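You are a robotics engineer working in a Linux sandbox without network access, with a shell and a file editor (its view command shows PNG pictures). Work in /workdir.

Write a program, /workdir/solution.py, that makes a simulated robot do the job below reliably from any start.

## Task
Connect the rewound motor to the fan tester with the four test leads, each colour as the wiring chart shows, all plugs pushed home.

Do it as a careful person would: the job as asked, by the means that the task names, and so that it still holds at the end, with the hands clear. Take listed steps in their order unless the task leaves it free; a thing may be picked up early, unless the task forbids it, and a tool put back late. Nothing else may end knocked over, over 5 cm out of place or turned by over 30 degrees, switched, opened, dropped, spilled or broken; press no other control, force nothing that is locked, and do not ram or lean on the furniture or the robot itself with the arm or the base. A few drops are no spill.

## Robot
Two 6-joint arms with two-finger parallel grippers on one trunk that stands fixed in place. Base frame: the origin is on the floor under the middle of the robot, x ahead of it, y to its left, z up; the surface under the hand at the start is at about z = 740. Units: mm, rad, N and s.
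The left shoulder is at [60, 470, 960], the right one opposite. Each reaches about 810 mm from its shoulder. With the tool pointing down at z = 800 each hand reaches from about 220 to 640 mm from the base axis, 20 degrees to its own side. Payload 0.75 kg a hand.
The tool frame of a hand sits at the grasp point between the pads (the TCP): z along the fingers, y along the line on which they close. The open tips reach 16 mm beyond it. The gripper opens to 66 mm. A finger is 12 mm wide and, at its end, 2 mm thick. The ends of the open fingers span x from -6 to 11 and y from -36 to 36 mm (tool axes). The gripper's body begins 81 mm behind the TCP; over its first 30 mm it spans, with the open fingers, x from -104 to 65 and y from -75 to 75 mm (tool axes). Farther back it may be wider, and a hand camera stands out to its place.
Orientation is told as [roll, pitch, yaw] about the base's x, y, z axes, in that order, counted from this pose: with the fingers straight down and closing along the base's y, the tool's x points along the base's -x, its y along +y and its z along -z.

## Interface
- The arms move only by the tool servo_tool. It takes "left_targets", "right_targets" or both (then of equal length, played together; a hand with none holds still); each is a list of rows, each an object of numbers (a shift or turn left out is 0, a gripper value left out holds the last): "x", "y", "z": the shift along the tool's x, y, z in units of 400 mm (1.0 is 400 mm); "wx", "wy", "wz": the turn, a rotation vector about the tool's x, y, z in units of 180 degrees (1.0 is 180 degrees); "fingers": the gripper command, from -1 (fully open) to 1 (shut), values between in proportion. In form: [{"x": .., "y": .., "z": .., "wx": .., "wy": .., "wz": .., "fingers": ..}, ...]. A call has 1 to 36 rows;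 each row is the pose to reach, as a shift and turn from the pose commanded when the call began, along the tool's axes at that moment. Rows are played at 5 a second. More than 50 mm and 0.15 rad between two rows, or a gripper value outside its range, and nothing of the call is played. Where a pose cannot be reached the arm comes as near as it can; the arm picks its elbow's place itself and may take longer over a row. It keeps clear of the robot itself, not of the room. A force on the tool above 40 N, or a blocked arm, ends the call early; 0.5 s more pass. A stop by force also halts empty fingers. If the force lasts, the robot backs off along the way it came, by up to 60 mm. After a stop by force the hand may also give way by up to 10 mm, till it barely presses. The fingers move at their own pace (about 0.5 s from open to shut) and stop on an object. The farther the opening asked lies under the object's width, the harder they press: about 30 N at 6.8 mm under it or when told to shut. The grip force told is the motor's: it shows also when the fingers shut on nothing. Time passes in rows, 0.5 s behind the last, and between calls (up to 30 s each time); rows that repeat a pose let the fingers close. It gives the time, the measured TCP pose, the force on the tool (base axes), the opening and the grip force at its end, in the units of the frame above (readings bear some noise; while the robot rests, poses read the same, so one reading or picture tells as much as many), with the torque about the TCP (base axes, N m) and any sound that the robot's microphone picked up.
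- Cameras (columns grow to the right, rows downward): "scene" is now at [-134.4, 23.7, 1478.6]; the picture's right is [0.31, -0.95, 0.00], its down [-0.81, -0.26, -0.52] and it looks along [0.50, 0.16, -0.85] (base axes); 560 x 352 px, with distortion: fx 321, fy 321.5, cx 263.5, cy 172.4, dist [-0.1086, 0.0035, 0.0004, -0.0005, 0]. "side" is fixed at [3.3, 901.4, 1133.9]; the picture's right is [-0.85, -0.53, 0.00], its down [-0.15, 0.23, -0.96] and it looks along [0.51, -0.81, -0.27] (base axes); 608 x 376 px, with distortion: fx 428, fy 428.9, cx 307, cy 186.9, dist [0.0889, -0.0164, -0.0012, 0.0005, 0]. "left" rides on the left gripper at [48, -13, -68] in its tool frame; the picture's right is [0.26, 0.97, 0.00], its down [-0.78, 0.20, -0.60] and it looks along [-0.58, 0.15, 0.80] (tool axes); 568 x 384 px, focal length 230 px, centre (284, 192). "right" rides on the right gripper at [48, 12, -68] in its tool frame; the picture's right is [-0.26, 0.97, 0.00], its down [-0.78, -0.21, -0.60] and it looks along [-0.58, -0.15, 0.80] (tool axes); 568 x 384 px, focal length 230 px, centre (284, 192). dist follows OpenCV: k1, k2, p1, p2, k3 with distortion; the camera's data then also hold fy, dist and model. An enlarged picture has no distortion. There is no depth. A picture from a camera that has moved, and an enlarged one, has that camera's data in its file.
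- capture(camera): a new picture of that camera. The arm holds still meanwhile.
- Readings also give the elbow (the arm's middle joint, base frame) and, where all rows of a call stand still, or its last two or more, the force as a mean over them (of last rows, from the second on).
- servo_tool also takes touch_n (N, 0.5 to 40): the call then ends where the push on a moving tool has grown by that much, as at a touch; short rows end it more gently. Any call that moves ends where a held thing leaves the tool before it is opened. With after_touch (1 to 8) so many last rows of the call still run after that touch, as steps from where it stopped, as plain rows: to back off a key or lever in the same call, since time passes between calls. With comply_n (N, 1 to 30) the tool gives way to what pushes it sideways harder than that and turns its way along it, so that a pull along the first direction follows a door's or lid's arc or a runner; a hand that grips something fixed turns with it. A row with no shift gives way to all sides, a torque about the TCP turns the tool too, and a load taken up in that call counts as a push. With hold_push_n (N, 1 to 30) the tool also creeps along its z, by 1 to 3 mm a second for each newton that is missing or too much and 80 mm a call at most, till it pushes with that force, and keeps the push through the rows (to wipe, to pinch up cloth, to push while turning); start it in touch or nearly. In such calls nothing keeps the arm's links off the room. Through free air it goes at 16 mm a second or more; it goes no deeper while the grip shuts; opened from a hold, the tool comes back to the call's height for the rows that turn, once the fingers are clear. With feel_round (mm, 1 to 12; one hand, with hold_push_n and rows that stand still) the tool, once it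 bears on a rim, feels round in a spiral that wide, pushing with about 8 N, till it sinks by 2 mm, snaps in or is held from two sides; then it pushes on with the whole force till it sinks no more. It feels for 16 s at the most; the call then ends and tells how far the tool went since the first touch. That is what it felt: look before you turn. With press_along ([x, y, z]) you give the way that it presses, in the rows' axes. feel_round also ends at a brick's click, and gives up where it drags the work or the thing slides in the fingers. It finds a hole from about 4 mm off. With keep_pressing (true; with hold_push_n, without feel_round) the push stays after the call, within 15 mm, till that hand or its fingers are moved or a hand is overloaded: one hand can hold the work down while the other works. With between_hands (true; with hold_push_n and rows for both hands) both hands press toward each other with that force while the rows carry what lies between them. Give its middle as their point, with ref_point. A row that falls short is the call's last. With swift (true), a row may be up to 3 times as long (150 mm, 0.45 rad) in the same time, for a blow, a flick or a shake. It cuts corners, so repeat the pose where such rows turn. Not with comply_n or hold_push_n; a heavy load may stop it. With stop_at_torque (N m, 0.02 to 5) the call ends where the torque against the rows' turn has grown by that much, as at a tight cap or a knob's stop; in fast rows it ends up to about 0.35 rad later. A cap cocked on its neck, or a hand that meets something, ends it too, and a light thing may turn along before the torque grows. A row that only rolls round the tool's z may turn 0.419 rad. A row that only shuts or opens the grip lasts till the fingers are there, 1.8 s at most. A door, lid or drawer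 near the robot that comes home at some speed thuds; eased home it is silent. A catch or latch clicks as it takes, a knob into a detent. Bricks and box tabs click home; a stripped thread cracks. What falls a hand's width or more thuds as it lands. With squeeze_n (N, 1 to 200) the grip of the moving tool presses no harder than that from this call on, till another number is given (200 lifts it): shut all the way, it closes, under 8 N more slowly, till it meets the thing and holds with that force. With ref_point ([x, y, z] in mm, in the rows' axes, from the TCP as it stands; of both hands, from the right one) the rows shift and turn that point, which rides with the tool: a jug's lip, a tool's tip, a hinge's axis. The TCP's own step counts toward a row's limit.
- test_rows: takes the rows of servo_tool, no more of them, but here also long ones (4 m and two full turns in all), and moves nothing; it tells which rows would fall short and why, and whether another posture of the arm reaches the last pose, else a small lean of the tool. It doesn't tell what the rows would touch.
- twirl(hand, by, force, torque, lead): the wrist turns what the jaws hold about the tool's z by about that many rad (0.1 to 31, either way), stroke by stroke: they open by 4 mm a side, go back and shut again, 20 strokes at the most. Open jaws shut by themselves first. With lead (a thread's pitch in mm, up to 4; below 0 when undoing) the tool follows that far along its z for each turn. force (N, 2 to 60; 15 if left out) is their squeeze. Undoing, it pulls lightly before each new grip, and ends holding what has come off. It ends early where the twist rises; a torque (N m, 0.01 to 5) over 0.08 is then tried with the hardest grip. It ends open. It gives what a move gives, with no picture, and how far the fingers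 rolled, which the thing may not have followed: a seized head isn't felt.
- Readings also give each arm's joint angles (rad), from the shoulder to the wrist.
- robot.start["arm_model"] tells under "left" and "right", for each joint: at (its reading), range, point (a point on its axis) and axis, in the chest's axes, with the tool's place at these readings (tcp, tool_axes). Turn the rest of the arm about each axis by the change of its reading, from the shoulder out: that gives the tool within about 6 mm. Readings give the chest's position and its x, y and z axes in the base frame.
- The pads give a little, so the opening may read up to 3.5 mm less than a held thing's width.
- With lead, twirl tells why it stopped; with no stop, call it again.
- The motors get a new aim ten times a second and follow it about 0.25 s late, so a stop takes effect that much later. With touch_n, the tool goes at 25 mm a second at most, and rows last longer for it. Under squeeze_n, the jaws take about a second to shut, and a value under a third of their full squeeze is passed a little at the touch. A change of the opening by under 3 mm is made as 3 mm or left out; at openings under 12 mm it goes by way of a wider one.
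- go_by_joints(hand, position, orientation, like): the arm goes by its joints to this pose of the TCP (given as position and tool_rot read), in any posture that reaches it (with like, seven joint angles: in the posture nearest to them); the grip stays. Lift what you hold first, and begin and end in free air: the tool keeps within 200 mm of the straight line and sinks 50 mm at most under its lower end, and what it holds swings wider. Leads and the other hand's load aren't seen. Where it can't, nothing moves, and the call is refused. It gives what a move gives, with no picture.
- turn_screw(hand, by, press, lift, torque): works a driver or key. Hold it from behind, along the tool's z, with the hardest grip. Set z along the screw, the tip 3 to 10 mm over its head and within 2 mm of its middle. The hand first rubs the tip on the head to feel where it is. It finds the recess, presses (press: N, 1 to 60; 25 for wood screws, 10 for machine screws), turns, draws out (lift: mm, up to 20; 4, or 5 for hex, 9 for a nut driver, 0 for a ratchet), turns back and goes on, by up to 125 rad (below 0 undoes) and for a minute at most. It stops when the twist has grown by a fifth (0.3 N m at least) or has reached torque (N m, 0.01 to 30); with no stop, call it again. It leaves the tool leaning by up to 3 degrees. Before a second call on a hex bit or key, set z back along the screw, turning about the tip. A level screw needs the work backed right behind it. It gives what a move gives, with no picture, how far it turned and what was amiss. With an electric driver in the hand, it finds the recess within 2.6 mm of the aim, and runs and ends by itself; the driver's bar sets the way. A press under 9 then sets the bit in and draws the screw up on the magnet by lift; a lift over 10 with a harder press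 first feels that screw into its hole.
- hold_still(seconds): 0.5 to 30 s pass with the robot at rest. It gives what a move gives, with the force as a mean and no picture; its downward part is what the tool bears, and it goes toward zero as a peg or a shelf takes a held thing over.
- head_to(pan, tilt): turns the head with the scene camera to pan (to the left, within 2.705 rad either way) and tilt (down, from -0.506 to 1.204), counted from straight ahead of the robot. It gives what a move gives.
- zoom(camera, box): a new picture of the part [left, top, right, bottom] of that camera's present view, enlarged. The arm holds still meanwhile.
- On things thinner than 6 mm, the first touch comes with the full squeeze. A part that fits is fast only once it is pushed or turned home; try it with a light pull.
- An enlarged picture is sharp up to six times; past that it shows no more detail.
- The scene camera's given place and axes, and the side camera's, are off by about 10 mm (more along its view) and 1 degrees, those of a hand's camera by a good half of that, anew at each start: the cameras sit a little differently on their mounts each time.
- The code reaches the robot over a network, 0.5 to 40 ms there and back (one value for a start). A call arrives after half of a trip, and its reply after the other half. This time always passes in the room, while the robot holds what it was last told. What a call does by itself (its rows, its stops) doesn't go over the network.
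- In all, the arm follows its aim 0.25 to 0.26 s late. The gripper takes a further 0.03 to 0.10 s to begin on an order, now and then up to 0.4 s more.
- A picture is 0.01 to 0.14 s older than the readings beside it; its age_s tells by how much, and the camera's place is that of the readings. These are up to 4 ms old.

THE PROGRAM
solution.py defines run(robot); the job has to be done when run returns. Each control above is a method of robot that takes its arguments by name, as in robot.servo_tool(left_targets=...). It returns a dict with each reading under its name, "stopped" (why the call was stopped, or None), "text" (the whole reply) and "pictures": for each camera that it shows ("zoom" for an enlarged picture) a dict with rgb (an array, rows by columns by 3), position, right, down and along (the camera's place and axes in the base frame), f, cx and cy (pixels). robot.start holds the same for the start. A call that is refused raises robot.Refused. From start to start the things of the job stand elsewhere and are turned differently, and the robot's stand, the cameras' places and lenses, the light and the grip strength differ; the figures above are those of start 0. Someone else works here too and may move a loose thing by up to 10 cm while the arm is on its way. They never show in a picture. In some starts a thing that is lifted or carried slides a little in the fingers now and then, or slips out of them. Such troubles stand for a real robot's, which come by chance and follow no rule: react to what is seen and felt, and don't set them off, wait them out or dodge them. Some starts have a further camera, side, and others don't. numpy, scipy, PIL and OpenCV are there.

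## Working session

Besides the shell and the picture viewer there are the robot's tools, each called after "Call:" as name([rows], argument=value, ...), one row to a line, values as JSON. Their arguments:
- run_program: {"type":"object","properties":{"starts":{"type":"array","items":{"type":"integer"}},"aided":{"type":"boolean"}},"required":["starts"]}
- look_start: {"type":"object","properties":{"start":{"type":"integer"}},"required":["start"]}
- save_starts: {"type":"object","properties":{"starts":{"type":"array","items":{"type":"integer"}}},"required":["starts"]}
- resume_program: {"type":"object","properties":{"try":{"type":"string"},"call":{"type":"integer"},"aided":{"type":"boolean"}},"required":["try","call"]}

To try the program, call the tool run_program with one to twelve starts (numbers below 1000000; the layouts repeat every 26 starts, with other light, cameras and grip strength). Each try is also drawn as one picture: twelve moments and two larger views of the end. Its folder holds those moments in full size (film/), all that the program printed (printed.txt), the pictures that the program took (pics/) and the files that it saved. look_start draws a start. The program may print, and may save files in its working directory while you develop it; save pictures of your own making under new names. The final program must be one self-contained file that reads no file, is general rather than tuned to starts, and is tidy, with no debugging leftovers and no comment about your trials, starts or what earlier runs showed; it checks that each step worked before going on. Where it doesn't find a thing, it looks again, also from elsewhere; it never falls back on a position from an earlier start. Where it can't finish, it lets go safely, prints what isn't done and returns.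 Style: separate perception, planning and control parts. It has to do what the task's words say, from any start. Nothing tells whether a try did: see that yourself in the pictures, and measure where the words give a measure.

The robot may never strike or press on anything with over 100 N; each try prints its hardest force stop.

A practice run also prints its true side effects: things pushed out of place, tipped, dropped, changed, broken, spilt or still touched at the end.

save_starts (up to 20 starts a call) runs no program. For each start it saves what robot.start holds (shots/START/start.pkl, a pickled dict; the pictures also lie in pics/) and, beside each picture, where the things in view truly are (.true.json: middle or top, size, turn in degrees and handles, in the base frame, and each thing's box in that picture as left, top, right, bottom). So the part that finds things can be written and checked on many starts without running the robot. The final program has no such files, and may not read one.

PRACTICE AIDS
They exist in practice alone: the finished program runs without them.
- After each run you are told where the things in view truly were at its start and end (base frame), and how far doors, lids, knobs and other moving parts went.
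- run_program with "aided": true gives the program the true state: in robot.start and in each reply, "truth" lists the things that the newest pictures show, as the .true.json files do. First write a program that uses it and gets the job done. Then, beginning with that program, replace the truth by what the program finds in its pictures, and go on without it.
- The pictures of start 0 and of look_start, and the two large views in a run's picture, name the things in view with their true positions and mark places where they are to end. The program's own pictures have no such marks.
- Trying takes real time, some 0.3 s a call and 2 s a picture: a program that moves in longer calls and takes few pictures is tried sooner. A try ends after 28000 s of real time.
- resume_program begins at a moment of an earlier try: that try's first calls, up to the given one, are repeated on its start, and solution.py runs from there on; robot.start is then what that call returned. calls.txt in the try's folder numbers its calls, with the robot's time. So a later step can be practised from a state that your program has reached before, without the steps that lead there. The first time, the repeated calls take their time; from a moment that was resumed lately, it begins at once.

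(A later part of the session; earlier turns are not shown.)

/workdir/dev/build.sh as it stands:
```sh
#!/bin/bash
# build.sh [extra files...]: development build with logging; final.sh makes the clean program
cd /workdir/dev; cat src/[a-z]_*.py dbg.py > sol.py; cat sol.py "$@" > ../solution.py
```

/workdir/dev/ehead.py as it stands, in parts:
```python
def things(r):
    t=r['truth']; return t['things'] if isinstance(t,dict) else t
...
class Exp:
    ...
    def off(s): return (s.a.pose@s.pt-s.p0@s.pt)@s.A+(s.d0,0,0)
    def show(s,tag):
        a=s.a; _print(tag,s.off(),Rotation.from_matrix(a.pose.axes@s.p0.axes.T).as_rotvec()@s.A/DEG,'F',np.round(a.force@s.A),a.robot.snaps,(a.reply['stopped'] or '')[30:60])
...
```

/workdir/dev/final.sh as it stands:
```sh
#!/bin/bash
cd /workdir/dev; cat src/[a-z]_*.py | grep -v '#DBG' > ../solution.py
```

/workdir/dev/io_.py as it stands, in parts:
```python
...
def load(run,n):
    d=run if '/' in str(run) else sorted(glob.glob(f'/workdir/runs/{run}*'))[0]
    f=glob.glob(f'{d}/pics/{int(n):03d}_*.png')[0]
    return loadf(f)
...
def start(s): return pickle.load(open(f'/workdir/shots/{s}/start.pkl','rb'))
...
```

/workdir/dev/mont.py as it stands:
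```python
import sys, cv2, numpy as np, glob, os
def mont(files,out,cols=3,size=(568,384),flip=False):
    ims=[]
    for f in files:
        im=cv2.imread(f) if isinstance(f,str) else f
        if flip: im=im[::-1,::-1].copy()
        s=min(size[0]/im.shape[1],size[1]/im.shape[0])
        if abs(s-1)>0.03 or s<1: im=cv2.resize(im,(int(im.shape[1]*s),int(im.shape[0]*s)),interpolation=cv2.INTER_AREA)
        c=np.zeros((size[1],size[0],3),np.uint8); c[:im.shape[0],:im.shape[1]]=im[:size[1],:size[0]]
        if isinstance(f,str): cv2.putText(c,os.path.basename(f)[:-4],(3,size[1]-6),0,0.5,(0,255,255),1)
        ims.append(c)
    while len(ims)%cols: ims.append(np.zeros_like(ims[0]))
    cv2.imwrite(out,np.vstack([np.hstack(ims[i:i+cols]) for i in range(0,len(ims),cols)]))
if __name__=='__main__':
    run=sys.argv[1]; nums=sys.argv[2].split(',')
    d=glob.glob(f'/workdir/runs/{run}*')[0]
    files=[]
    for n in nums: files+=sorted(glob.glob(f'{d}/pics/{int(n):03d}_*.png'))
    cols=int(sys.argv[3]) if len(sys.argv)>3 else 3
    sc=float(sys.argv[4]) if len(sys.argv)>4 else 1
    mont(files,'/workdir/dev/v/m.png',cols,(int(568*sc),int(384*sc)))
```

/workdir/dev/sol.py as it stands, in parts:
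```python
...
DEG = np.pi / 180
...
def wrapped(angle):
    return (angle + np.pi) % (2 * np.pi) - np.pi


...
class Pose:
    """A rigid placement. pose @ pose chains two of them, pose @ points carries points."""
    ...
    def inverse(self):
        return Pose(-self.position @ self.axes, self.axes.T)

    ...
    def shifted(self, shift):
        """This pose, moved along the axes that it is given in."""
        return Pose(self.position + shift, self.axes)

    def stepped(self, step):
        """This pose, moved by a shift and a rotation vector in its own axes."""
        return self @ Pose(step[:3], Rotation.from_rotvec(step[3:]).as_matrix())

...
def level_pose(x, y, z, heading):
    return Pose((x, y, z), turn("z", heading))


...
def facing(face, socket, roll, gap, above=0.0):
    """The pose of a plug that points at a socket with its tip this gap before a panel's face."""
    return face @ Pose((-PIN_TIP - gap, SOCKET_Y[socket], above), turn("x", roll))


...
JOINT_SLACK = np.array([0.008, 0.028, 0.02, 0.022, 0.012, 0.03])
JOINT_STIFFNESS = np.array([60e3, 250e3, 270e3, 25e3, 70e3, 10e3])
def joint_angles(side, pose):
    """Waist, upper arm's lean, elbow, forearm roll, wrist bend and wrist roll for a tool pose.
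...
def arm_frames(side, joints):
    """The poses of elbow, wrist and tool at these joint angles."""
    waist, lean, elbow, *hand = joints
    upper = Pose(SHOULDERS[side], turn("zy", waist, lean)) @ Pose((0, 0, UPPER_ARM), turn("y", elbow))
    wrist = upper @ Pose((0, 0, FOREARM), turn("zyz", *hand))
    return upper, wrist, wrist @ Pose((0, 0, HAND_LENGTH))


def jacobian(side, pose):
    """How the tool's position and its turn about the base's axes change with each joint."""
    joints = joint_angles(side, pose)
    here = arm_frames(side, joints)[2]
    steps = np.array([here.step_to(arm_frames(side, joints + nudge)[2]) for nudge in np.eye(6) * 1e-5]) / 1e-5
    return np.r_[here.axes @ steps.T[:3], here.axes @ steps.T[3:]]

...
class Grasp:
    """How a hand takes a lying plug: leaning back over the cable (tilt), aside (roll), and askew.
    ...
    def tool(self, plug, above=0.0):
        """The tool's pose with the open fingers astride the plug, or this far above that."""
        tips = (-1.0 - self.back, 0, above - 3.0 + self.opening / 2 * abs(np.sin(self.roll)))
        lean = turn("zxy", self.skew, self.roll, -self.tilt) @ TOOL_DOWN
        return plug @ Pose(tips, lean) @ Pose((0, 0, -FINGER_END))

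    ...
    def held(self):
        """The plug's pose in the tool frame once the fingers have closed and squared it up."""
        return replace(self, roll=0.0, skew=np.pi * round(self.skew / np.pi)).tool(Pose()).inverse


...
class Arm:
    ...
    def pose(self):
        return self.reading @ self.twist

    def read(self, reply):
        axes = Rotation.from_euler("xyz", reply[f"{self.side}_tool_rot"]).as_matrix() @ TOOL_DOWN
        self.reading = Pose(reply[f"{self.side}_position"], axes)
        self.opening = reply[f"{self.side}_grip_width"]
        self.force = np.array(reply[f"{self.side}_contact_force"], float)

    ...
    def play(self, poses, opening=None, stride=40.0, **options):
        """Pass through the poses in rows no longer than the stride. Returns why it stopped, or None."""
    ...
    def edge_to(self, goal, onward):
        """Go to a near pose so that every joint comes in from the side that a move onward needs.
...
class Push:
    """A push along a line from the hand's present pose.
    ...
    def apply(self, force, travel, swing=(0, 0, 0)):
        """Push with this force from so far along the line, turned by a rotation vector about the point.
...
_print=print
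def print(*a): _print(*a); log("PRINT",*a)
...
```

```bash
cd /workdir/dev; head -c 1500 ../runs/036_start0/calls.txt; echo; tail -n 3 ../runs/036_start0/calls.txt | cut -c1-600; ls ../runs/036_start0; cat > t9.py <<'E'
exec(open('sol.py').read())
face=level_pose(545,290,788.5,8*DEG); held=Grasp('left',20*DEG).held
plug=facing(face,0,0,-8); tool=plug@held.inverse; n=face.axes[:,0]
j=joint_angles('left',tool); lead=joint_angles('left',tool.shifted(4*n))-j
tw=joint_angles('left',facing(face,0,12*DEG,-8)@held.inverse)-j
J=jacobian('left',tool); r=plug@(21,0,0)-tool.position
_print(lead*1000,tw*1000)
for s in (1,-1):
    tau=-(np.sign(s*tw)-np.sign(lead))*JOINT_SLACK/2*JOINT_STIFFNESS
    w=np.linalg.solve(J.T,tau); _print(s,tau,w[:3]@face.axes,(w[3:]-np.cross(r,w[:3]))@face.axes)
w=np.linalg.solve(J.T,np.sign(lead)*JOINT_SLACK/2*JOINT_STIFFNESS); _print('preload',w[:3]@face.axes)
E
./build.sh; python3 t9.py
```

```text
1 5.6 s servo_tool
2 5.6 s capture
3 9.7 s servo_tool
4 17.4 s servo_tool
5 19.8 s servo_tool
6 19.8 s capture
7 23.7 s servo_tool
8 24.9 s head_to
9 24.9 s capture
10 24.9 s zoom
11 25.5 s zoom
12 25.6 s zoom
13 26.1 s zoom
14 26.1 s zoom
15 26.3 s zoom
16 26.6 s zoom
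17 27.3 s zoom
18 28.2 s zoom
19 28.2 s zoom
20 37.1 s servo_tool
21 38.0 s servo_tool
22 38.1 s zoom
23 38.1 s zoom
24 39.7 s servo_tool
25 40.4 s servo_tool
26 40.4 s zoom
27 41.3 s servo_tool
28 42.0 s servo_tool
29 42.7 s servo_tool
30 42.7 s zoom
31 43.5 s servo_tool
32 44.2 s servo_tool
33 44.9 s servo_tool
34 46.5 s servo_tool
35 46.5 s zoom
36 48.1 s servo_tool
37 49.8 s servo_tool
38 49.8 s zoom
39 49.9 s zoom
40 55.5 s servo_tool
41 55.5 s zoom
42 57.7 s servo_tool
43 57.7 s zoom
44 57.8 s zoom
45 59.3 s servo_tool
46 60.8 s servo_tool
47 60.9 s zoom
48 60.9 s zoom
49 62.9 s servo_tool
50 63.6 s servo_tool
51 64.3 s servo_tool
52 65.0 s servo_tool
53 65.9 s servo_tool
54 66.6 s servo_tool
55 66.6 s zoom
56 66.6 s zoom
57 68.0 s servo_tool
58 69.5 s servo_tool
59 77.3 s servo_tool
60 80.0 s servo_tool
61 80.0 s zoom
62 80.7 s zoom
63 81.4 s zoom
64 81.5 s zoom
65 90.4 s servo_tool
66 94.1 s servo_tool
67 94.1 s zoom
68 94.2 s zoom
69 96.0 s servo_tool
70 96.0 s zoom
71 97.0 s servo_tool
72 97.7 s servo_tool
73 98.4 s servo_tool
74 98.4 s zoom
75 99.2 s servo_tool
76 99.9 s servo_tool
77 101.2 s servo_tool
78 101.2 s zoom
79 102.8 s servo_tool
80 104.5 s servo_tool
81 104.5 s zoom
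82 104.6 s zoom
83 110
280 329.9 s servo_tool
281 331.2 s servo_tool
282 331.2 s capture
calls.txt
film
film.png
log.txt
pics
printed.txt
solution.py
[  4.4   8.4 -15.9  -6.8   6.1  11.2] [ -88.8   57.1  -88.6  243.1  202.9 -206.7]
1 [ 480.   -0.   -0. -550.   -0.  300.] [2.3 2.2 1.4] [-1557.7  1741.1  -937.3]
-1 [   -0.  7000. -5400.    -0.   840.    -0.] [ 37.2 -18.8 -12.5] [4286.6 6868.1 1994.9]
preload [19.8 -8.3 -5.6]
```

```bash
cd /workdir/dev; cat > e12.py <<'E'
def tr2(e):
    T=things(e.robot.capture(camera=e.a.side))
    _print('   T',{(t['name'][:3],*t['centre'],t['yaw'] if t['name']==e.inst else t.get('tilt')) for t in T if t['name']==e.inst or t['name']==e.col+' test plug' and t['centre'][2]>770 and t['centre'][1]>200})
def run(robot):
    e=Exp(robot,'left','red',8,'rewound motor',-6.2); a=e.a
    p=Push(a,e.n,a.pose@e.pt)
    for d in (-1,1.5,3.5,5.5,7): p.apply(0.6*max(d,0),6.2+d)
    e.show('in')
    for k in range(26):
        f=3.5+0.2*k; p.apply(f,min(p.travel,21),e.n*12*DEG*(-1)**(k+1)); e.show(round(f,1))
        if a.robot.snaps or e.off()[0]>22: break
        if k%6==5: tr2(e)
    tr2(e)
E
./build.sh ehead.py e12.py
```

```text
(no output)
```

Call:
resume_program(try="024_start0", call=268, aided=true)

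```text
start 0: the program ran to its end; ended at 336 s after 17 calls; force stops 0; side effects: tl red lead a is still touched; picture: runs/037_start0/film.png
truly, at the start (base frame, mm): yellow test lead middle [472.0, 235.0, 743.0]; yellow test plug middle [443.0, 498.0, 746.0], turned -48.0 degrees; yellow test plug middle [505.0, -28.0, 746.0], turned -42.0 degrees; black test lead middle [337.0, 149.0, 743.0]; black test plug middle [362.0, 409.0, 746.0], turned -102.0 degrees; black test plug middle [313.0, -109.0, 746.0], turned -33.0 degrees; red test lead middle [381.0, 112.0, 743.0]; red test plug middle [415.0, 383.0, 746.0], turned -129.0 degrees; red test plug middle [351.0, -158.0, 746.0], turned -26.0 degrees; blue test lead middle [478.0, 146.0, 743.0]; blue test plug middle [476.0, 406.0, 746.0], turned 172.0 degrees; blue test plug middle [471.0, -114.0, 746.0], turned 7.0 degrees; rewound motor middle [608.0, 296.0, 805.0], turned -82.0 degrees; cabin fan rotor middle [387.0, -324.0, 754.0], turned -50.0 degrees; fan tester middle [626.0, 34.0, 815.0], turned -104.0 degrees
truly, at the end (base frame, mm): yellow test lead middle [455.0, 184.0, 764.0]; yellow test plug middle [534.0, 224.0, 789.0], turned 104.0 degrees; yellow test plug middle [548.0, 27.0, 788.0], turned -101.0 degrees; black test lead middle [337.0, 149.0, 743.0]; black test plug middle [362.0, 409.0, 746.0], turned -100.0 degrees; black test plug middle [313.0, -109.0, 746.0], turned -34.0 degrees; red test lead middle [424.0, 172.0, 759.0]; red test plug middle [519.0, 360.0, 791.0], turned 103.0 degrees; red test plug middle [538.0, -18.0, 788.0], turned -103.0 degrees; blue test lead middle [474.0, 146.0, 743.0]; blue test plug middle [475.0, 406.0, 746.0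], turned -100.0 degrees; blue test plug middle [471.0, -114.0, 746.0], turned 12.0 degrees; rewound motor middle [613.0, 300.0, 806.0], turned -85.0 degrees; knurled thumb screw middle [342.0, -472.0, 757.0], turned -90.0 degrees; knurled thumb screw middle [388.0, -472.0, 757.0], turned -90.0 degrees; fan tester middle [629.0, 33.0, 815.0], turned -102.0 degrees
in [ 5.1  0.4 -0.9] [ 0.6  0.4 -0.4] F [-13.   3.   1.] 0 
3.5 [ 7.7 -0.1 -2.3] [-11.2   0.4  -0.6] F [-1. -3.  2.] 0 
3.7 [9.7 0.7 0.3] [11.6  0.   0.3] F [-5.  3.  0.] 0 
3.9 [ 9.   0.1 -2.8] [-10.8   0.6  -0.4] F [-5. -1.  6.] 0 
4.1 [10.8  0.6  0.5] [11.9 -0.5  0.4] F [-6.  2. -4.] 0 
4.3 [ 9.5 -0.  -2.5] [-10.4   0.3  -0.5] F [-5. -3.  3.] 0 
4.5 [11.3  0.6  0.9] [12.1 -1.2  0.3] F [-7.  2. -6.] 0 
   T {('red', 509.0, 351.0, 788.0, 91), ('rew', 608.0, 296.0, 805.0, -82.0)}
4.7 [10.6  0.1 -2.2] [-9.7 -0.1 -0.1] F [-7. -2.  3.] 0 
4.9 [16.2  4.1  2.8] [13.  -2.8  0.6] F [ -8.   3. -11.] 0 
5.1 [15.3  4.5 -0.5] [-9.5 -1.2  0.2] F [-3. -2. -1.] 0 
5.3 [22.7  8.2  6.4] [14.  -4.   0.1] F [-12.   7. -10.] 0 
   T {('red', 519.0, 360.0, 791.0, 88), ('rew', 613.0, 300.0, 806.0, -85.0)}
```

```bash
cd /workdir/dev; cat >> ehead.py <<'E'
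class Push2(Push):
    FR=np.zeros(6)
    def __init__(s,arm,direction,point):
        Push.__init__(s,arm,direction,point); s.aim=arm.reading; s.joints=joint_angles(arm.side,arm.reading)
        s.lead=s.ways=np.sign(joint_angles(arm.side,arm.reading.shifted(4*direction))-s.joints); s.twist=0
    def apply(s,force,travel,twist=0):
        arm,pivot=s.arm,Pose(s.start@s.point)
        place=(pivot.stepped(np.r_[travel*s.direction,twist*s.direction])@pivot.inverse)@s.start
        wrench=force*np.r_[s.direction,np.cross(place.axes@s.point,s.direction)]
        joints=joint_angles(arm.side,place)
        if twist!=s.twist: s.ways=np.sign(wrapped(joints-s.joints))
        s.joints,s.twist=joints,twist
        aim=arm_frames(arm.side,joints+jacobian(arm.side,place).T@wrench/JOINT_STIFFNESS+s.FR*(s.ways-s.lead))[2]
        step,s.aim=s.aim.inverse@aim,aim
        return arm.play([arm.reading@step@arm.twist])
E
cat > e12.py <<'E'
def run(robot):
    e=Exp(robot,'left','red',8,'rewound motor',-6.2); a=e.a
    a.edge_to(e.p0.shifted(-8*e.n),e.n)
    p=Push2(a,e.n,a.pose@e.pt); _print(p.lead)
    for t in (-12,12,-12,12,0,-12,0,12,-12,12):
        p.apply(0,0,t*DEG); _print(t,p.ways,(joint_angles('left',a.reading)-p.joints)*1000,e.off(),np.round(a.force@e.A))
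E
./build.sh ehead.py e12.py
```

```text
(no output)
```

Call:
resume_program(try="024_start0", call=268)

```text
start 0: the program ran to its end; ended at 332 s after 11 calls; force stops 0; side effects: tl red lead a is still touched; picture: runs/038_start0/film.png
truly, at the start (base frame, mm): yellow test lead middle [472.0, 235.0, 743.0]; yellow test plug middle [443.0, 498.0, 746.0], turned -48.0 degrees; yellow test plug middle [505.0, -28.0, 746.0], turned -42.0 degrees; black test lead middle [337.0, 149.0, 743.0]; black test plug middle [362.0, 409.0, 746.0], turned -102.0 degrees; black test plug middle [313.0, -109.0, 746.0], turned -33.0 degrees; red test lead middle [381.0, 112.0, 743.0]; red test plug middle [415.0, 383.0, 746.0], turned -129.0 degrees; red test plug middle [351.0, -158.0, 746.0], turned -26.0 degrees; blue test lead middle [478.0, 146.0, 743.0]; blue test plug middle [476.0, 406.0, 746.0], turned 172.0 degrees; blue test plug middle [471.0, -114.0, 746.0], turned 7.0 degrees; rewound motor middle [608.0, 296.0, 805.0], turned -82.0 degrees; cabin fan rotor middle [387.0, -324.0, 754.0], turned -50.0 degrees; fan tester middle [626.0, 34.0, 815.0], turned -104.0 degrees
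truly, at the end (base frame, mm): yellow test lead middle [454.0, 180.0, 764.0]; yellow test plug middle [533.0, 215.0, 788.0], turned 97.0 degrees; yellow test plug middle [548.0, 27.0, 788.0], turned -101.0 degrees; black test lead middle [337.0, 149.0, 743.0]; black test plug middle [362.0, 409.0, 746.0], turned -100.0 degrees; black test plug middle [313.0, -109.0, 746.0], turned -34.0 degrees; red test lead middle [407.0, 162.0, 757.0]; red test plug middle [483.0, 347.0, 787.0], turned 101.0 degrees; red test plug middle [538.0, -18.0, 788.0], turned -103.0 degrees; blue test lead middle [474.0, 146.0, 743.0]; blue test plug middle [475.0, 406.0, 746.0], turned -100.0 degrees; blue test plug middle [471.0, -114.0, 746.0], turned 12.0 degrees; rewound motor middle [608.0, 296.0, 805.0], turned -82.0 degrees; knurled thumb screw middle [342.0, -472.0, 757.0], turned -90.0 degrees; knurled thumb screw middle [388.0, -472.0, 757.0], turned -90.0 degrees; fan tester middle [629.0, 33.0, 815.0], turned -102.0 degrees
[ 1.  1. -1. -1.  1.  1.]
-12 [ 1. -1.  1. -1. -1.  1.] [  0.   23.6 -16.    8.3  16.8  -6.9] [-14.6   2.5  -8.6] [ 6. -3. -4.]
12 [-1.  1. -1.  1.  1. -1.] [  7.3   0.9  -4.9 -13.7  -0.7  13.6] [-13.9   2.1  -1.2] [-5.  4.  3.]
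-12 [ 1. -1.  1. -1. -1.  1.] [  1.1  25.2 -18.4  -2.2  15.4   2.2] [-14.    1.9  -8.7] [ 7. -4. -3.]
12 [-1.  1. -1.  1.  1. -1.] [  7.7  -3.1  -1.4 -12.2  -5.8  16. ] [-13.8   1.6  -0.3] [-5.  3.  2.]
0 [ 1. -1.  1. -1. -1.  1.] [  1.3  24.5 -18.2   0.3  15.3   7.6] [-13.4   2.4  -7.6] [ 6. -4. -5.]
-12 [ 1. -1.  1. -1. -1.  1.] [  0.2  27.1 -21.1  -2.7  18.5   5.5] [-13.9   1.5  -9.1] [ 6. -3. -6.]
0 [-1.  1. -1.  1.  1. -1.] [  6.7  -0.5  -3.4 -17.1   1.1  15.2] [-14.2   2.3  -0.6] [-5.  4.  2.]
12 [-1.  1. -1.  1.  1. -1.] [  5.2   0.2  -7.  -12.2   2.7  13.2] [-13.6   1.3  -0.2] [-5.  4.  3.]
-12 [ 1. -1.  1. -1. -1.  1.] [ -0.8  22.  -16.5  -5.6  19.6   8.1] [-15.3   1.6  -8.2] [ 6. -3. -5.]
12 [-1.  1. -1.  1.  1. -1.] [  4.3  -1.   -5.4 -13.    2.8  11. ] [-14.2   1.3  -0.1] [-5.  4.  2.]
```

```bash
cd /workdir/dev; cat > e12.py <<'E'
def tr2(e):
    T=things(e.robot.capture(camera=e.a.side))
    _print('   T',{(t['name'][:3],*t['centre'],t['yaw'] if t['name']==e.inst else t.get('tilt')) for t in T if t['name']==e.inst or t['name']==e.col+' test plug' and t['centre'][2]>770 and t['centre'][1]>200})
def run(robot):
    e=Exp(robot,'left','red',8,'rewound motor',-6.2); a=e.a
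    p=Push2(a,e.n,a.pose@e.pt); p.FR=np.array([3,12,7,5.5,8,4.5])/1000
    for d in (-1,1.5,3.5,5.5,7): p.apply(0.6*max(d,0),6.2+d)
    e.show('in')
    for k in range(26):
        f=4+0.4*k; p.apply(f,min(p.travel,21),12*DEG*(-1)**(k+1)); e.show(round(f,1))
        if a.robot.snaps or e.off()[0]>20: break
        if k%6==5: tr2(e)
    tr2(e)
E
./build.sh ehead.py e12.py
```

```text
(no output)
```

Call:
resume_program(try="024_start0", call=268, aided=true)

```text
start 0: the program ran to its end; ended at 337 s after 18 calls; force stops 0; side effects: tl red lead a is still touched; picture: runs/039_start0/film.png
truly, at the start (base frame, mm): yellow test lead middle [472.0, 235.0, 743.0]; yellow test plug middle [443.0, 498.0, 746.0], turned -48.0 degrees; yellow test plug middle [505.0, -28.0, 746.0], turned -42.0 degrees; black test lead middle [337.0, 149.0, 743.0]; black test plug middle [362.0, 409.0, 746.0], turned -102.0 degrees; black test plug middle [313.0, -109.0, 746.0], turned -33.0 degrees; red test lead middle [381.0, 112.0, 743.0]; red test plug middle [415.0, 383.0, 746.0], turned -129.0 degrees; red test plug middle [351.0, -158.0, 746.0], turned -26.0 degrees; blue test lead middle [478.0, 146.0, 743.0]; blue test plug middle [476.0, 406.0, 746.0], turned 172.0 degrees; blue test plug middle [471.0, -114.0, 746.0], turned 7.0 degrees; rewound motor middle [608.0, 296.0, 805.0], turned -82.0 degrees; cabin fan rotor middle [387.0, -324.0, 754.0], turned -50.0 degrees; fan tester middle [626.0, 34.0, 815.0], turned -104.0 degrees
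truly, at the end (base frame, mm): yellow test lead middle [454.0, 181.0, 763.0]; yellow test plug middle [533.0, 216.0, 788.0], turned 95.0 degrees; yellow test plug middle [548.0, 27.0, 788.0], turned -101.0 degrees; black test lead middle [337.0, 149.0, 743.0]; black test plug middle [362.0, 409.0, 746.0], turned -100.0 degrees; black test plug middle [313.0, -109.0, 746.0], turned -34.0 degrees; red test lead middle [419.0, 166.0, 758.0]; red test plug middle [514.0, 353.0, 789.0], turned -98.0 degrees; red test plug middle [538.0, -18.0, 788.0], turned -103.0 degrees; blue test lead middle [474.0, 146.0, 743.0]; blue test plug middle [475.0, 406.0, 746.0], turned -100.0 degrees; blue test plug middle [471.0, -114.0, 746.0], turned 12.0 degrees; rewound motor middle [608.0, 297.0, 805.0], turned -82.0 degrees; knurled thumb screw middle [342.0, -472.0, 757.0], turned -90.0 degrees; knurled thumb screw middle [388.0, -472.0, 757.0], turned -90.0 degrees; fan tester middle [629.0, 33.0, 815.0], turned -102.0 degrees
in [ 5.2  0.4 -0.9] [ 0.6  0.4 -0.4] F [-13.   3.   1.] 0 
4.0 [ 7.  -0.1 -2. ] [-11.4  -0.5  -0.6] F [  9.  -7. -11.] 0 
4.4 [ 8.5 -0.4  2.3] [12.2 -0.8 -0.1] F [-12.   5.   5.] 0 
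4.8 [ 7.5 -0.5 -1.1] [-11.5  -0.   -0.6] F [-3. -2. -2.] 0 
5.2 [ 9.8 -0.6  1.8] [12.2 -0.5 -0.6] F [-12.   3.   3.] 0 
5.6 [ 8.3 -0.7 -1.1] [-11.5  -0.1  -0.7] F [-2. -4. -4.] 0 
6.0 [10.7 -0.5  2. ] [12.5 -0.7 -0.8] F [-11.   4.   2.] 0 
   T {('rew', 607.0, 295.0, 805.0, -81.0), ('red', 508.0, 350.0, 789.0, 88)}
6.4 [ 9.7 -0.7 -1.2] [-11.4   0.   -0.6] F [-5. -2. -1.] 0 
6.8 [12.6  0.2  1.5] [12.5 -0.6 -0.8] F [-15.   4.   2.] 0 
7.2 [11.7 -0.  -1.2] [-11.7  -0.2  -0.6] F [-5. -3. -3.] 0 
7.6 [15.1  1.3  1.7] [12.5 -0.9 -1. ] F [-13.   5.   1.] 0 
8.0 [14.4  1.3 -1.4] [-11.2  -0.3  -0.4] F [-6. -2. -1.] 1 
   T {('rew', 608.0, 297.0, 805.0, -82.0), ('red', 514.0, 353.0, 789.0, 88)}
```

```bash
cd /workdir/runs; grep -h "CHOICE\|width\|astride" 033_start0/log.txt 033_start3/log.txt 033_start4/log.txt | cut -c1-100 | awk '/CHOICE/{printf "\n%s %s %s %s %s %s %s: ",$2,$3,$5,$6,$7,$8,$NF} /astride/{printf "(%s %s %s) ",$2,$3,$4} /width/{printf "W%s",$2}'; echo; sed -n '/call 68$/,/call 139$/p' 033_start0/log.txt | cut -c1-170
```

```text
yellow motor (left 20.00 0.00 0.00 19: (2.05 2.02 0.95) W12.00
yellow tester (left 25.00 20.00 15.00 68: (-2.87 -2.47 2.07) W12.00
yellow tester (left 25.00 0.00 0.00 96: (1.82 -0.85 -0.77) W0.00
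yellow tester (left 30.00 0.00 0.00 118: 
yellow tester (left 15.00 0.00 0.00 128: 
blue motor (left 20.00 -20.00 0.00 139: (0.61 1.92 0.80) W12.00
blue tester (left 25.00 35.00 -15.00 192: (0.93 -0.64 1.51) W0.00
blue tester (left 20.00 40.00 -15.00 216: (-0.67 -1.68 8.02) (-2.95 -2.01 1.00) W0.00
blue tester (right 20.00 25.00 15.00 246: (-1.99 -0.92 1.42) W12.40
blue tester (left 25.00 0.00 0.00 273: (-0.89 0.19 0.35) W12.00
red tester (left 30.00 15.00 0.00 318: (2.05 -0.77 1.36) W12.00
red motor (left 20.00 0.00 0.00 372: (2.07 0.22 1.40) W12.00
black tester (left 30.00 25.00 0.00 19: 
black tester (left 25.00 30.00 0.00 30: 
black tester (right 0.00 -30.00 180.00 44: (1.23 1.86 -0.75) W0.00
black motor (left 20.00 0.00 0.00 68: (3.24 3.74 2.04) W12.00
blue tester (right 25.00 10.00 0.00 122: (-1.54 -0.27 -0.03) W12.00
blue motor (left 20.00 -20.00 -15.00 171: (-0.01 0.47 1.84) W12.00
blue motor (left 20.00 5.00 0.00 198: (-1.16 1.99 -1.59) W12.00
red tester (right 25.00 0.00 0.00 246: (1.41 -1.97 1.82) W12.00
red motor (left 20.00 0.00 0.00 294: (-1.54 1.19 3.11) W12.00
yellow motor (left 20.00 0.00 0.00 346: (-1.63 0.82 3.31) W11.80
yellow tester (right 25.00 -5.00 0.00 392: (1.31 0.97 2.31) W12.00
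blue motor (left 20.00 -15.00 -15.00 19: (2.67 0.19 0.03) W12.20
blue tester (right 35.00 30.00 15.00 67: (0.10 -2.84 2.44) W0.00
blue tester (right 30.00 30.00 15.00 89: (-0.39 -1.25 1.90) W11.80
blue tester (left 25.00 0.00 0.00 117: (0.89 -0.38 0.94) W11.80
red motor (left 20.00 0.00 0.00 166: (-6.40 -3.00 5.55) (1.04 -2.50 2.19) W11.80
red tester (left 30.00 5.00 0.00 306: (-0.14 2.81 1.69) W11.80
black motor (left 20.00 -5.00 0.00 362: (3.22 0.03 0.47) W11.80
black motor (left 20.00 0.00 0.00 400: (1.33 1.89 3.81) W11.80
black tester (left 30.00 5.00 0.00 453: (-1.61 0.22 7.64) (-3.28 4.64 2.74) (-1.51 1.06 8.09) (4.31 5.05 1.54) (the fingers did) (Setback: the fingers) 
black tester (left 25.00 20.00 -15.00 504: (-6.00 1.97 1.61) (-2.35 4.75 0.74) (-0.44 3.40 6.92) (-2.94 4.39 3.76) W11.80
yellow motor (left 20.00 0.00 0.00 579: (-0.98 -2.16 1.93) W11.80
yellow motor (left 20.00 -10.00 0.00 615: (5.33 1.81 2.85) (0.07 1.84 2.87) W11.80
CHOICE yellow tester 5.59 (left 25.00 20.00 15.00 0.00 False) call 68
sight ((1.30 [-28. -19.   0.] 7.50))
refit [483.3 -36.8 742.7] [-102.3   -0.8   -0.7] 1.00 156
      d013_plug
direction 157 1.00 144 0.95
refit [484.9 -35.2 743.8] [-102.5   -0.6   -1.1] 1.00 177
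      d014_plug
direction 176 1.00 149 0.93
refit [485.8 -35.6 744.5] [-102.6   -0.6   -1.2] 1.00 158
      d015_plug
refit [486.1 -37.  744.5] [-101.3   -0.5    0.4] 0.86 118
      d016_plug
astride -2.87 -2.47 2.07 [-1.2  2.7  0.2]
width 12.00 [-1.1  2.1  3. ]
held [-2.1 -0.2 -5.1][-0.   0.2  0. ] abs [ 0.4 -0.2 -7.3][-0.   5.2  0. ] 1.00 61
TROUBLE the yellow plug is held by too little of it call 85
lay aside [445.   75.  746.5] 0.00
PRINT Setback: the yellow plug is held by too little of it.
track tester 0.99 [0. 0. 0.][ 0.  0. -0.]
track motor 0.98 [0. 0. 0.][0. 0. 0.]
lying black ((1.28 [375.  425.5] 79.00) (1.01 [ 334. -100.] -93.50) (0.90 [ 595.5 -335. ] -158.00) (0.86 [ 624.  -430.5] -129.50))
lying blue ((1.26 [491. 424.] 98.50) (1.25 [ 497.5 -104.5] -86.00))
lying yellow ((1.27 [467.   18.5] -33.50))
lying red ((1.29 [ 375. -151.] -96.00) (1.29 [427.5 398. ] 84.00))
CHOICE yellow tester 2.84 (left 25.00 0.00 0.00 0.00 False) call 96
sight ((1.26 [-13.5 -16.    0. ] -0.50))
refit [443.7  10.7 763.9] [-30.5   4.5  -0. ] 0.50 82
      d018_plug
direction 92 0.56 91 0.59
refit [439.6   9.5 767.1] [-32.   -0.7  -0. ] 0.58 100
      d019_plug
direction 96 0.58 89 0.58
refit [430.1  14.8 763.5] [-31.6   2.7   0.2] 0.50 77
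      d020_plug
refit [433.5  11.7 759.3] [-31.7  -0.9  -0.2] 0.37 46
      d021_plug
astride 1.82 -0.85 -0.77 [-1.1  1.7  3.1]
width 0.00 [ 0.3 -1.7  3.7]
TROUBLE the fingers did not close on the yellow plug alone call 111
PRINT Setback: the fingers did not close on the yellow plug alone.
track tester 0.99 [0. 0. 0.][ 0.  0. -0.]
track motor 0.98 [0. 0. 0.][0. 0. 0.]
lying black ((1.27 [375.  425.5] 79.00) (1.04 [ 334.5 -101. ] -93.50) (0.86 [ 595.5 -335. ] -158.00) (0.85 [ 632. -419.] 65.00) (0.83 [251.  388.5] -86.50))
lying blue ((1.27 [491. 424.] 98.50) (1.26 [ 497.5 -104.5] -86.00))
lying yellow ((1.27 [468.  17.] -33.50))
lying red ((1.29 [427.5 398. ] 84.00) (1.29 [ 375. -151.] -96.00))
CHOICE yellow tester 3.72 (left 30.00 0.00 0.00 0.00 False) call 118
sight ((1.26 [-13.5 -16.    0. ] -0.50))
refit [457.1   1.5 743.4] [-32.4   0.5   0.6] 0.40 63
      d022_plug
TROUBLE the yellow plug is not where it was seen call 122
PRINT Setback: the yellow plug is not where it was seen.
track tester 0.99 [0. 0. 0.][ 0.  0. -0.]
track motor 0.98 [0. 0. 0.][0. 0. 0.]
lying black ((1.28 [375.  425.5] 79.00) (0.87 [334.5 -98. ] -93.50) (0.85 [ 596. -335.] -158.00) (0.84 [ 632. -418.] 62.00))
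lying blue ((1.26 [491. 424.] 98.50) (1.26 [ 497.5 -104.5] -86.00))
lying yellow ((1.27 [468.  17.] -33.50))
lying red ((1.29 [427.5 398. ] 84.00) (1.29 [ 375. -150.] -91.00))
CHOICE yellow tester 0.00 (left 15.00 0.00 0.00 36.00 True) call 128
sight ((1.14 [-14. -13.   0.] 4.50))
refit [458.    3.1 740.5] [-32.1  -0.    0.6] 0.41 65
      d023_plug
PRINT Setback: the yellow plug is not where it was seen.
track tester 0.99 [0. 0. 0.][ 0.  0. -0.]
track motor 0.98 [0. 0. 0.][0. 0. 0.]
lying black ((1.27 [376.  426.5] 79.00) (0.89 [ 596. -335.] -158.00) (0.89 [ 624.  -430.5] -129.50) (0.88 [335.5 -98. ] -86.00) (0.81 [ 571. -428.] -180.00))
lying blue ((1.26 [491. 423.] 98.50) (1.25 [ 497.5 -104.5] -86.00))
lying yellow ((1.28 [468.  17.] -33.50))
lying red ((1.29 [427.5 398. ] 84.00) (1.29 [ 375. -151.] -96.00))
CHOICE blue motor 3.69 (left 20.00 -20.00 0.00 0.00 False) call 139
```

```bash
cd /workdir/dev; python3 - <<'E'
import glob
from mont import mont
d='/workdir/runs/033_start0/'
f=[d+f'd{n:03d}_plug.jpg' for n in (13,16,18,19,22)]+glob.glob(d+'d017*')
f+=sorted(glob.glob(d+'pics/*zoom.png'),key=lambda s:abs(int(s.split('/')[-1][:3])-208))[:3]
mont(f,'v/m.png',3,(568,384))
E
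```

```text
(no output)
```

View /workdir/dev/v/m.png

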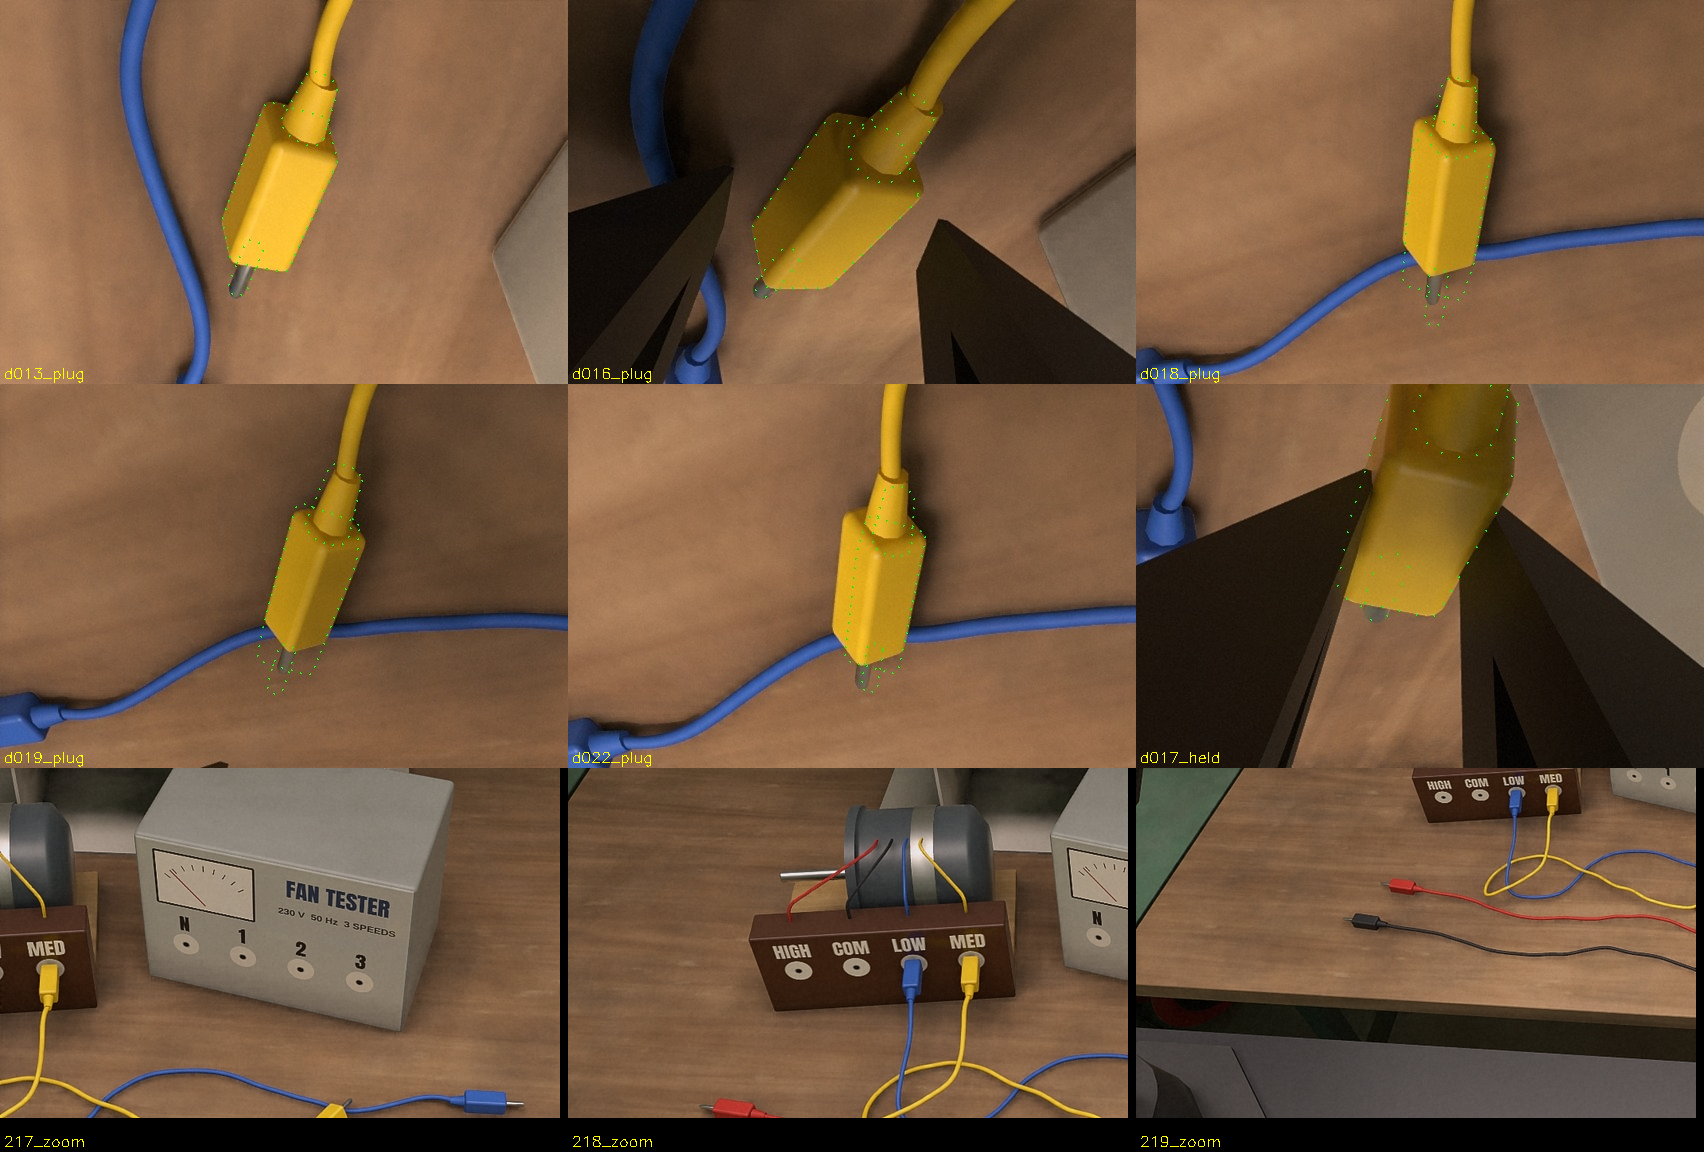

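```bash
cd /workdir/dev; sed -n '1,/call 68$/p' ../runs/033_start3/log.txt | cut -c1-190 | grep -v "^track\|^lying [bry][le][ueld]"; ls ../runs/033_start3/pics | head -90 | grep png | tr '\n' ' '; ls ../runs/033_start3/film; cat ../shots/3/*scene*.true.json 2>/dev/null | python3 -c "
import json,sys
t=json.load(sys.stdin); t=t['things'] if isinstance(t,dict) else t
for x in t: print(x['name'],x['centre'],x.get('size'),x.get('yaw'))" 
```

```text
calibrate left 0.99
calibrate right 0.93
panel motor 1.00 [522.1 165.6 788.5] 6.35
panel tester 0.99 [556.8 -60.4 788.5] -8.32
chart {'motor': {'black': 1, 'blue': 2, 'yellow': 3, 'red': 0}, 'tester': {'black': 0, 'blue': 1, 'yellow': 2, 'red': 3}}
lying black ((1.27 [429.5 412.5] 98.50) (1.23 [508.5 -90.5] -91.00) (0.99 [256.5 562.5] 46.00) (0.81 [247.5 457.5] 86.00))
CHOICE black tester 12.81 (left 30.00 25.00 0.00 0.00 False) call 19
sight ((1.21 [ 11.  -34.5   0. ] 7.00))
refit [ 513.  -107.4  756.6] [-88.1  -1.7  -2.6] 0.86 125
      d001_plug
direction 128 0.86 130 0.91
   stopped: stopped in row 7 (left hand): the force on the tool passed its limit at 40 N (the readings are from after the  call 24
TROUBLE the left arm was stopped: stopped in row 7 (left hand): the force on the tool passed its limit at 40 N (the readings are from after the stop); the commanded pose is now the measured 
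PRINT Setback: the left arm was stopped: stopped in row 7 (left hand): the force on the tool passed its limit at 40 N (the readings are from after the stop); the commanded pose is now the me
lying black ((1.27 [429.5 412.5] 98.50) (1.22 [508.5 -91. ] -91.00) (1.00 [256.5 562.5] 46.00) (0.82 [246.5 454. ] 96.00))
CHOICE black tester 14.51 (left 25.00 30.00 0.00 0.00 False) call 30
sight ((1.24 [  4.5 -27.    0. ] 2.00))
refit [ 507.3 -106.7  752.7] [-89.2  -0.2  -3.4] 0.96 152
      d002_plug
direction 158 0.99 142 0.94
refit [ 510.3 -110.   761.5] [-90.2   0.4  -3.8] 0.99 166
      d003_plug
direction 168 1.00 146 0.95
   stopped: stopped in row 2 (left hand): the force on the tool passed its limit at 40 N (the readings are from after the  call 37
TROUBLE the left arm was stopped: stopped in row 2 (left hand): the force on the tool passed its limit at 40 N (the readings are from after the stop); the commanded pose is now the measured 
PRINT Setback: the left arm was stopped: stopped in row 2 (left hand): the force on the tool passed its limit at 40 N (the readings are from after the stop); the commanded pose is now the me
lying black ((1.26 [429.5 412.5] 98.50) (1.22 [508.5 -90.5] -91.00) (0.98 [256.5 562.5] 46.00) (0.86 [246.5 458. ] 86.00))
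CHOICE black tester 2.36 (right 0.00 -30.00 180.00 36.00 True) call 44
sight ((1.30 [18.  5.  0.] 2.00))
refit [523.9 -86.8 749.7] [-88.1   1.6   0.6] 0.97 197
      d004_plug
direction 198 0.97 166 0.78
refit [516.6 -86.6 746.5] [-89.2   0.4  -0.8] 0.98 158
      d005_plug
direction 157 0.98 139 0.95
refit [514.6 -84.9 748. ] [-88.2   0.9  -0. ] 0.97 186
      d006_plug
refit [513.2 -83.1 748.8] [-87.5   0.5   0.1] 0.97 180
      d007_plug
astride 1.23 1.86 -0.75 [4.1 5.2 1. ]
width 0.00 [0.9 1.1 1.5]
PRINT Setback: the fingers did not close on the black plug alone.
lying black ((1.27 [429.5 412.5] 98.50) (1.22 [516. -91.] -81.50) (0.99 [256.5 562.5] 46.00) (0.87 [246.5 455. ] 86.50))
CHOICE black motor 2.10 (left 20.00 0.00 0.00 0.00 False) call 68
000_left.png 000_right.png 000_scene.png 000_side.png 003_left.png 007_right.png 011_scene.png 012_zoom.png 013_zoom.png 014_zoom.png 015_zoom.png 016_zoom.png 017_zoom.png 018_zoom.png 019_zoom.png 020_zoom.png 021_zoom.png 022_zoom.png 026_zoom.png 027_zoom.png 034_zoom.png 035_zoom.png 036_zoom.png 037_zoom.png 041_zoom.png 042_zoom.png 045_zoom.png 052_zoom.png 053_zoom.png 054_zoom.png 055_zoom.png 059_zoom.png 060_zoom.png 064_zoom.png 067_zoom.png 072_zoom.png 080_zoom.png 081_zoom.png 082_zoom.png 083_zoom.png 087_zoom.png 088_zoom.png 091_zoom.png 095_zoom.png 101_zoom.png 00_0s.png
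01_60s.png
02_114s.png
03_200s.png
04_284s.png
05_441s.png
06_612s.png
07_757s.png
08_803s.png
09_864s.png
10_877s.png
11_934s.pngTraceback (most recent call last):
  File "<string>", line 3, in <module>
    t=json.load(sys.stdin); t=t['things'] if isinstance(t,dict) else t
    return loads(fp.read(),
        cls=cls, object_hook=object_hook,
        parse_float=parse_float, parse_int=parse_int,
        parse_constant=parse_constant, object_pairs_hook=object_pairs_hook, **kw)
    return _default_decoder.decode(s)
           ~~~~~~~~~~~~~~~~~~~~~~~^^^
    obj, end = self.raw_decode(s, idx=_w(s, 0).end())
               ~~~~~~~~~~~~~~~^^^^^^^^^^^^^^^^^^^^^^^
    raise JSONDecodeError("Expecting value", s, err.value) from None
json.decoder.JSONDecodeError: Expecting value: line 1 column 1 (char 0)
```

```bash
cd /workdir/dev; cat io_.py | head -20; python3 - <<'E'
import glob
from mont import mont
d='/workdir/runs/033_start3/'
f=[d+f'd{n:03d}_plug.jpg' for n in (1,3,7)]+[d+'pics/020_zoom.png',d+'film/01_60s.png',d+'film/11_934s.png']
mont(f,'v/m.png',3,(568,384))
E
```

```text
import json, cv2, glob, numpy as np, pickle
def load(run,n):
    d=run if '/' in str(run) else sorted(glob.glob(f'/workdir/runs/{run}*'))[0]
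    f=glob.glob(f'{d}/pics/{int(n):03d}_*.png')[0]
    return loadf(f)
def loadf(f):
    p=json.load(open(f[:-4]+'.json'))
    for k in ['position','right','down','along','dist']:
        if k in p: p[k]=np.array(p[k],float)
    p['rgb']=cv2.imread(f)[:,:,::-1].copy()
    return p
def start(s): return pickle.load(open(f'/workdir/shots/{s}/start.pkl','rb'))
def things(s):
    th={}
    for f in glob.glob(f'/workdir/shots/{s}/pics/*.true.json'):
        for t in json.load(open(f))['things']: th[(t['name'],tuple(t['centre']))]=t
    return list(th.values())
def save(name,rgb,scale=1):
    if scale!=1: rgb=cv2.resize(rgb,None,fx=scale,fy=scale,interpolation=cv2.INTER_CUBIC)
    cv2.imwrite(f'/workdir/dev/v/{name}.png',rgb[:,:,::-1] if rgb.ndim==3 else rgb)
```

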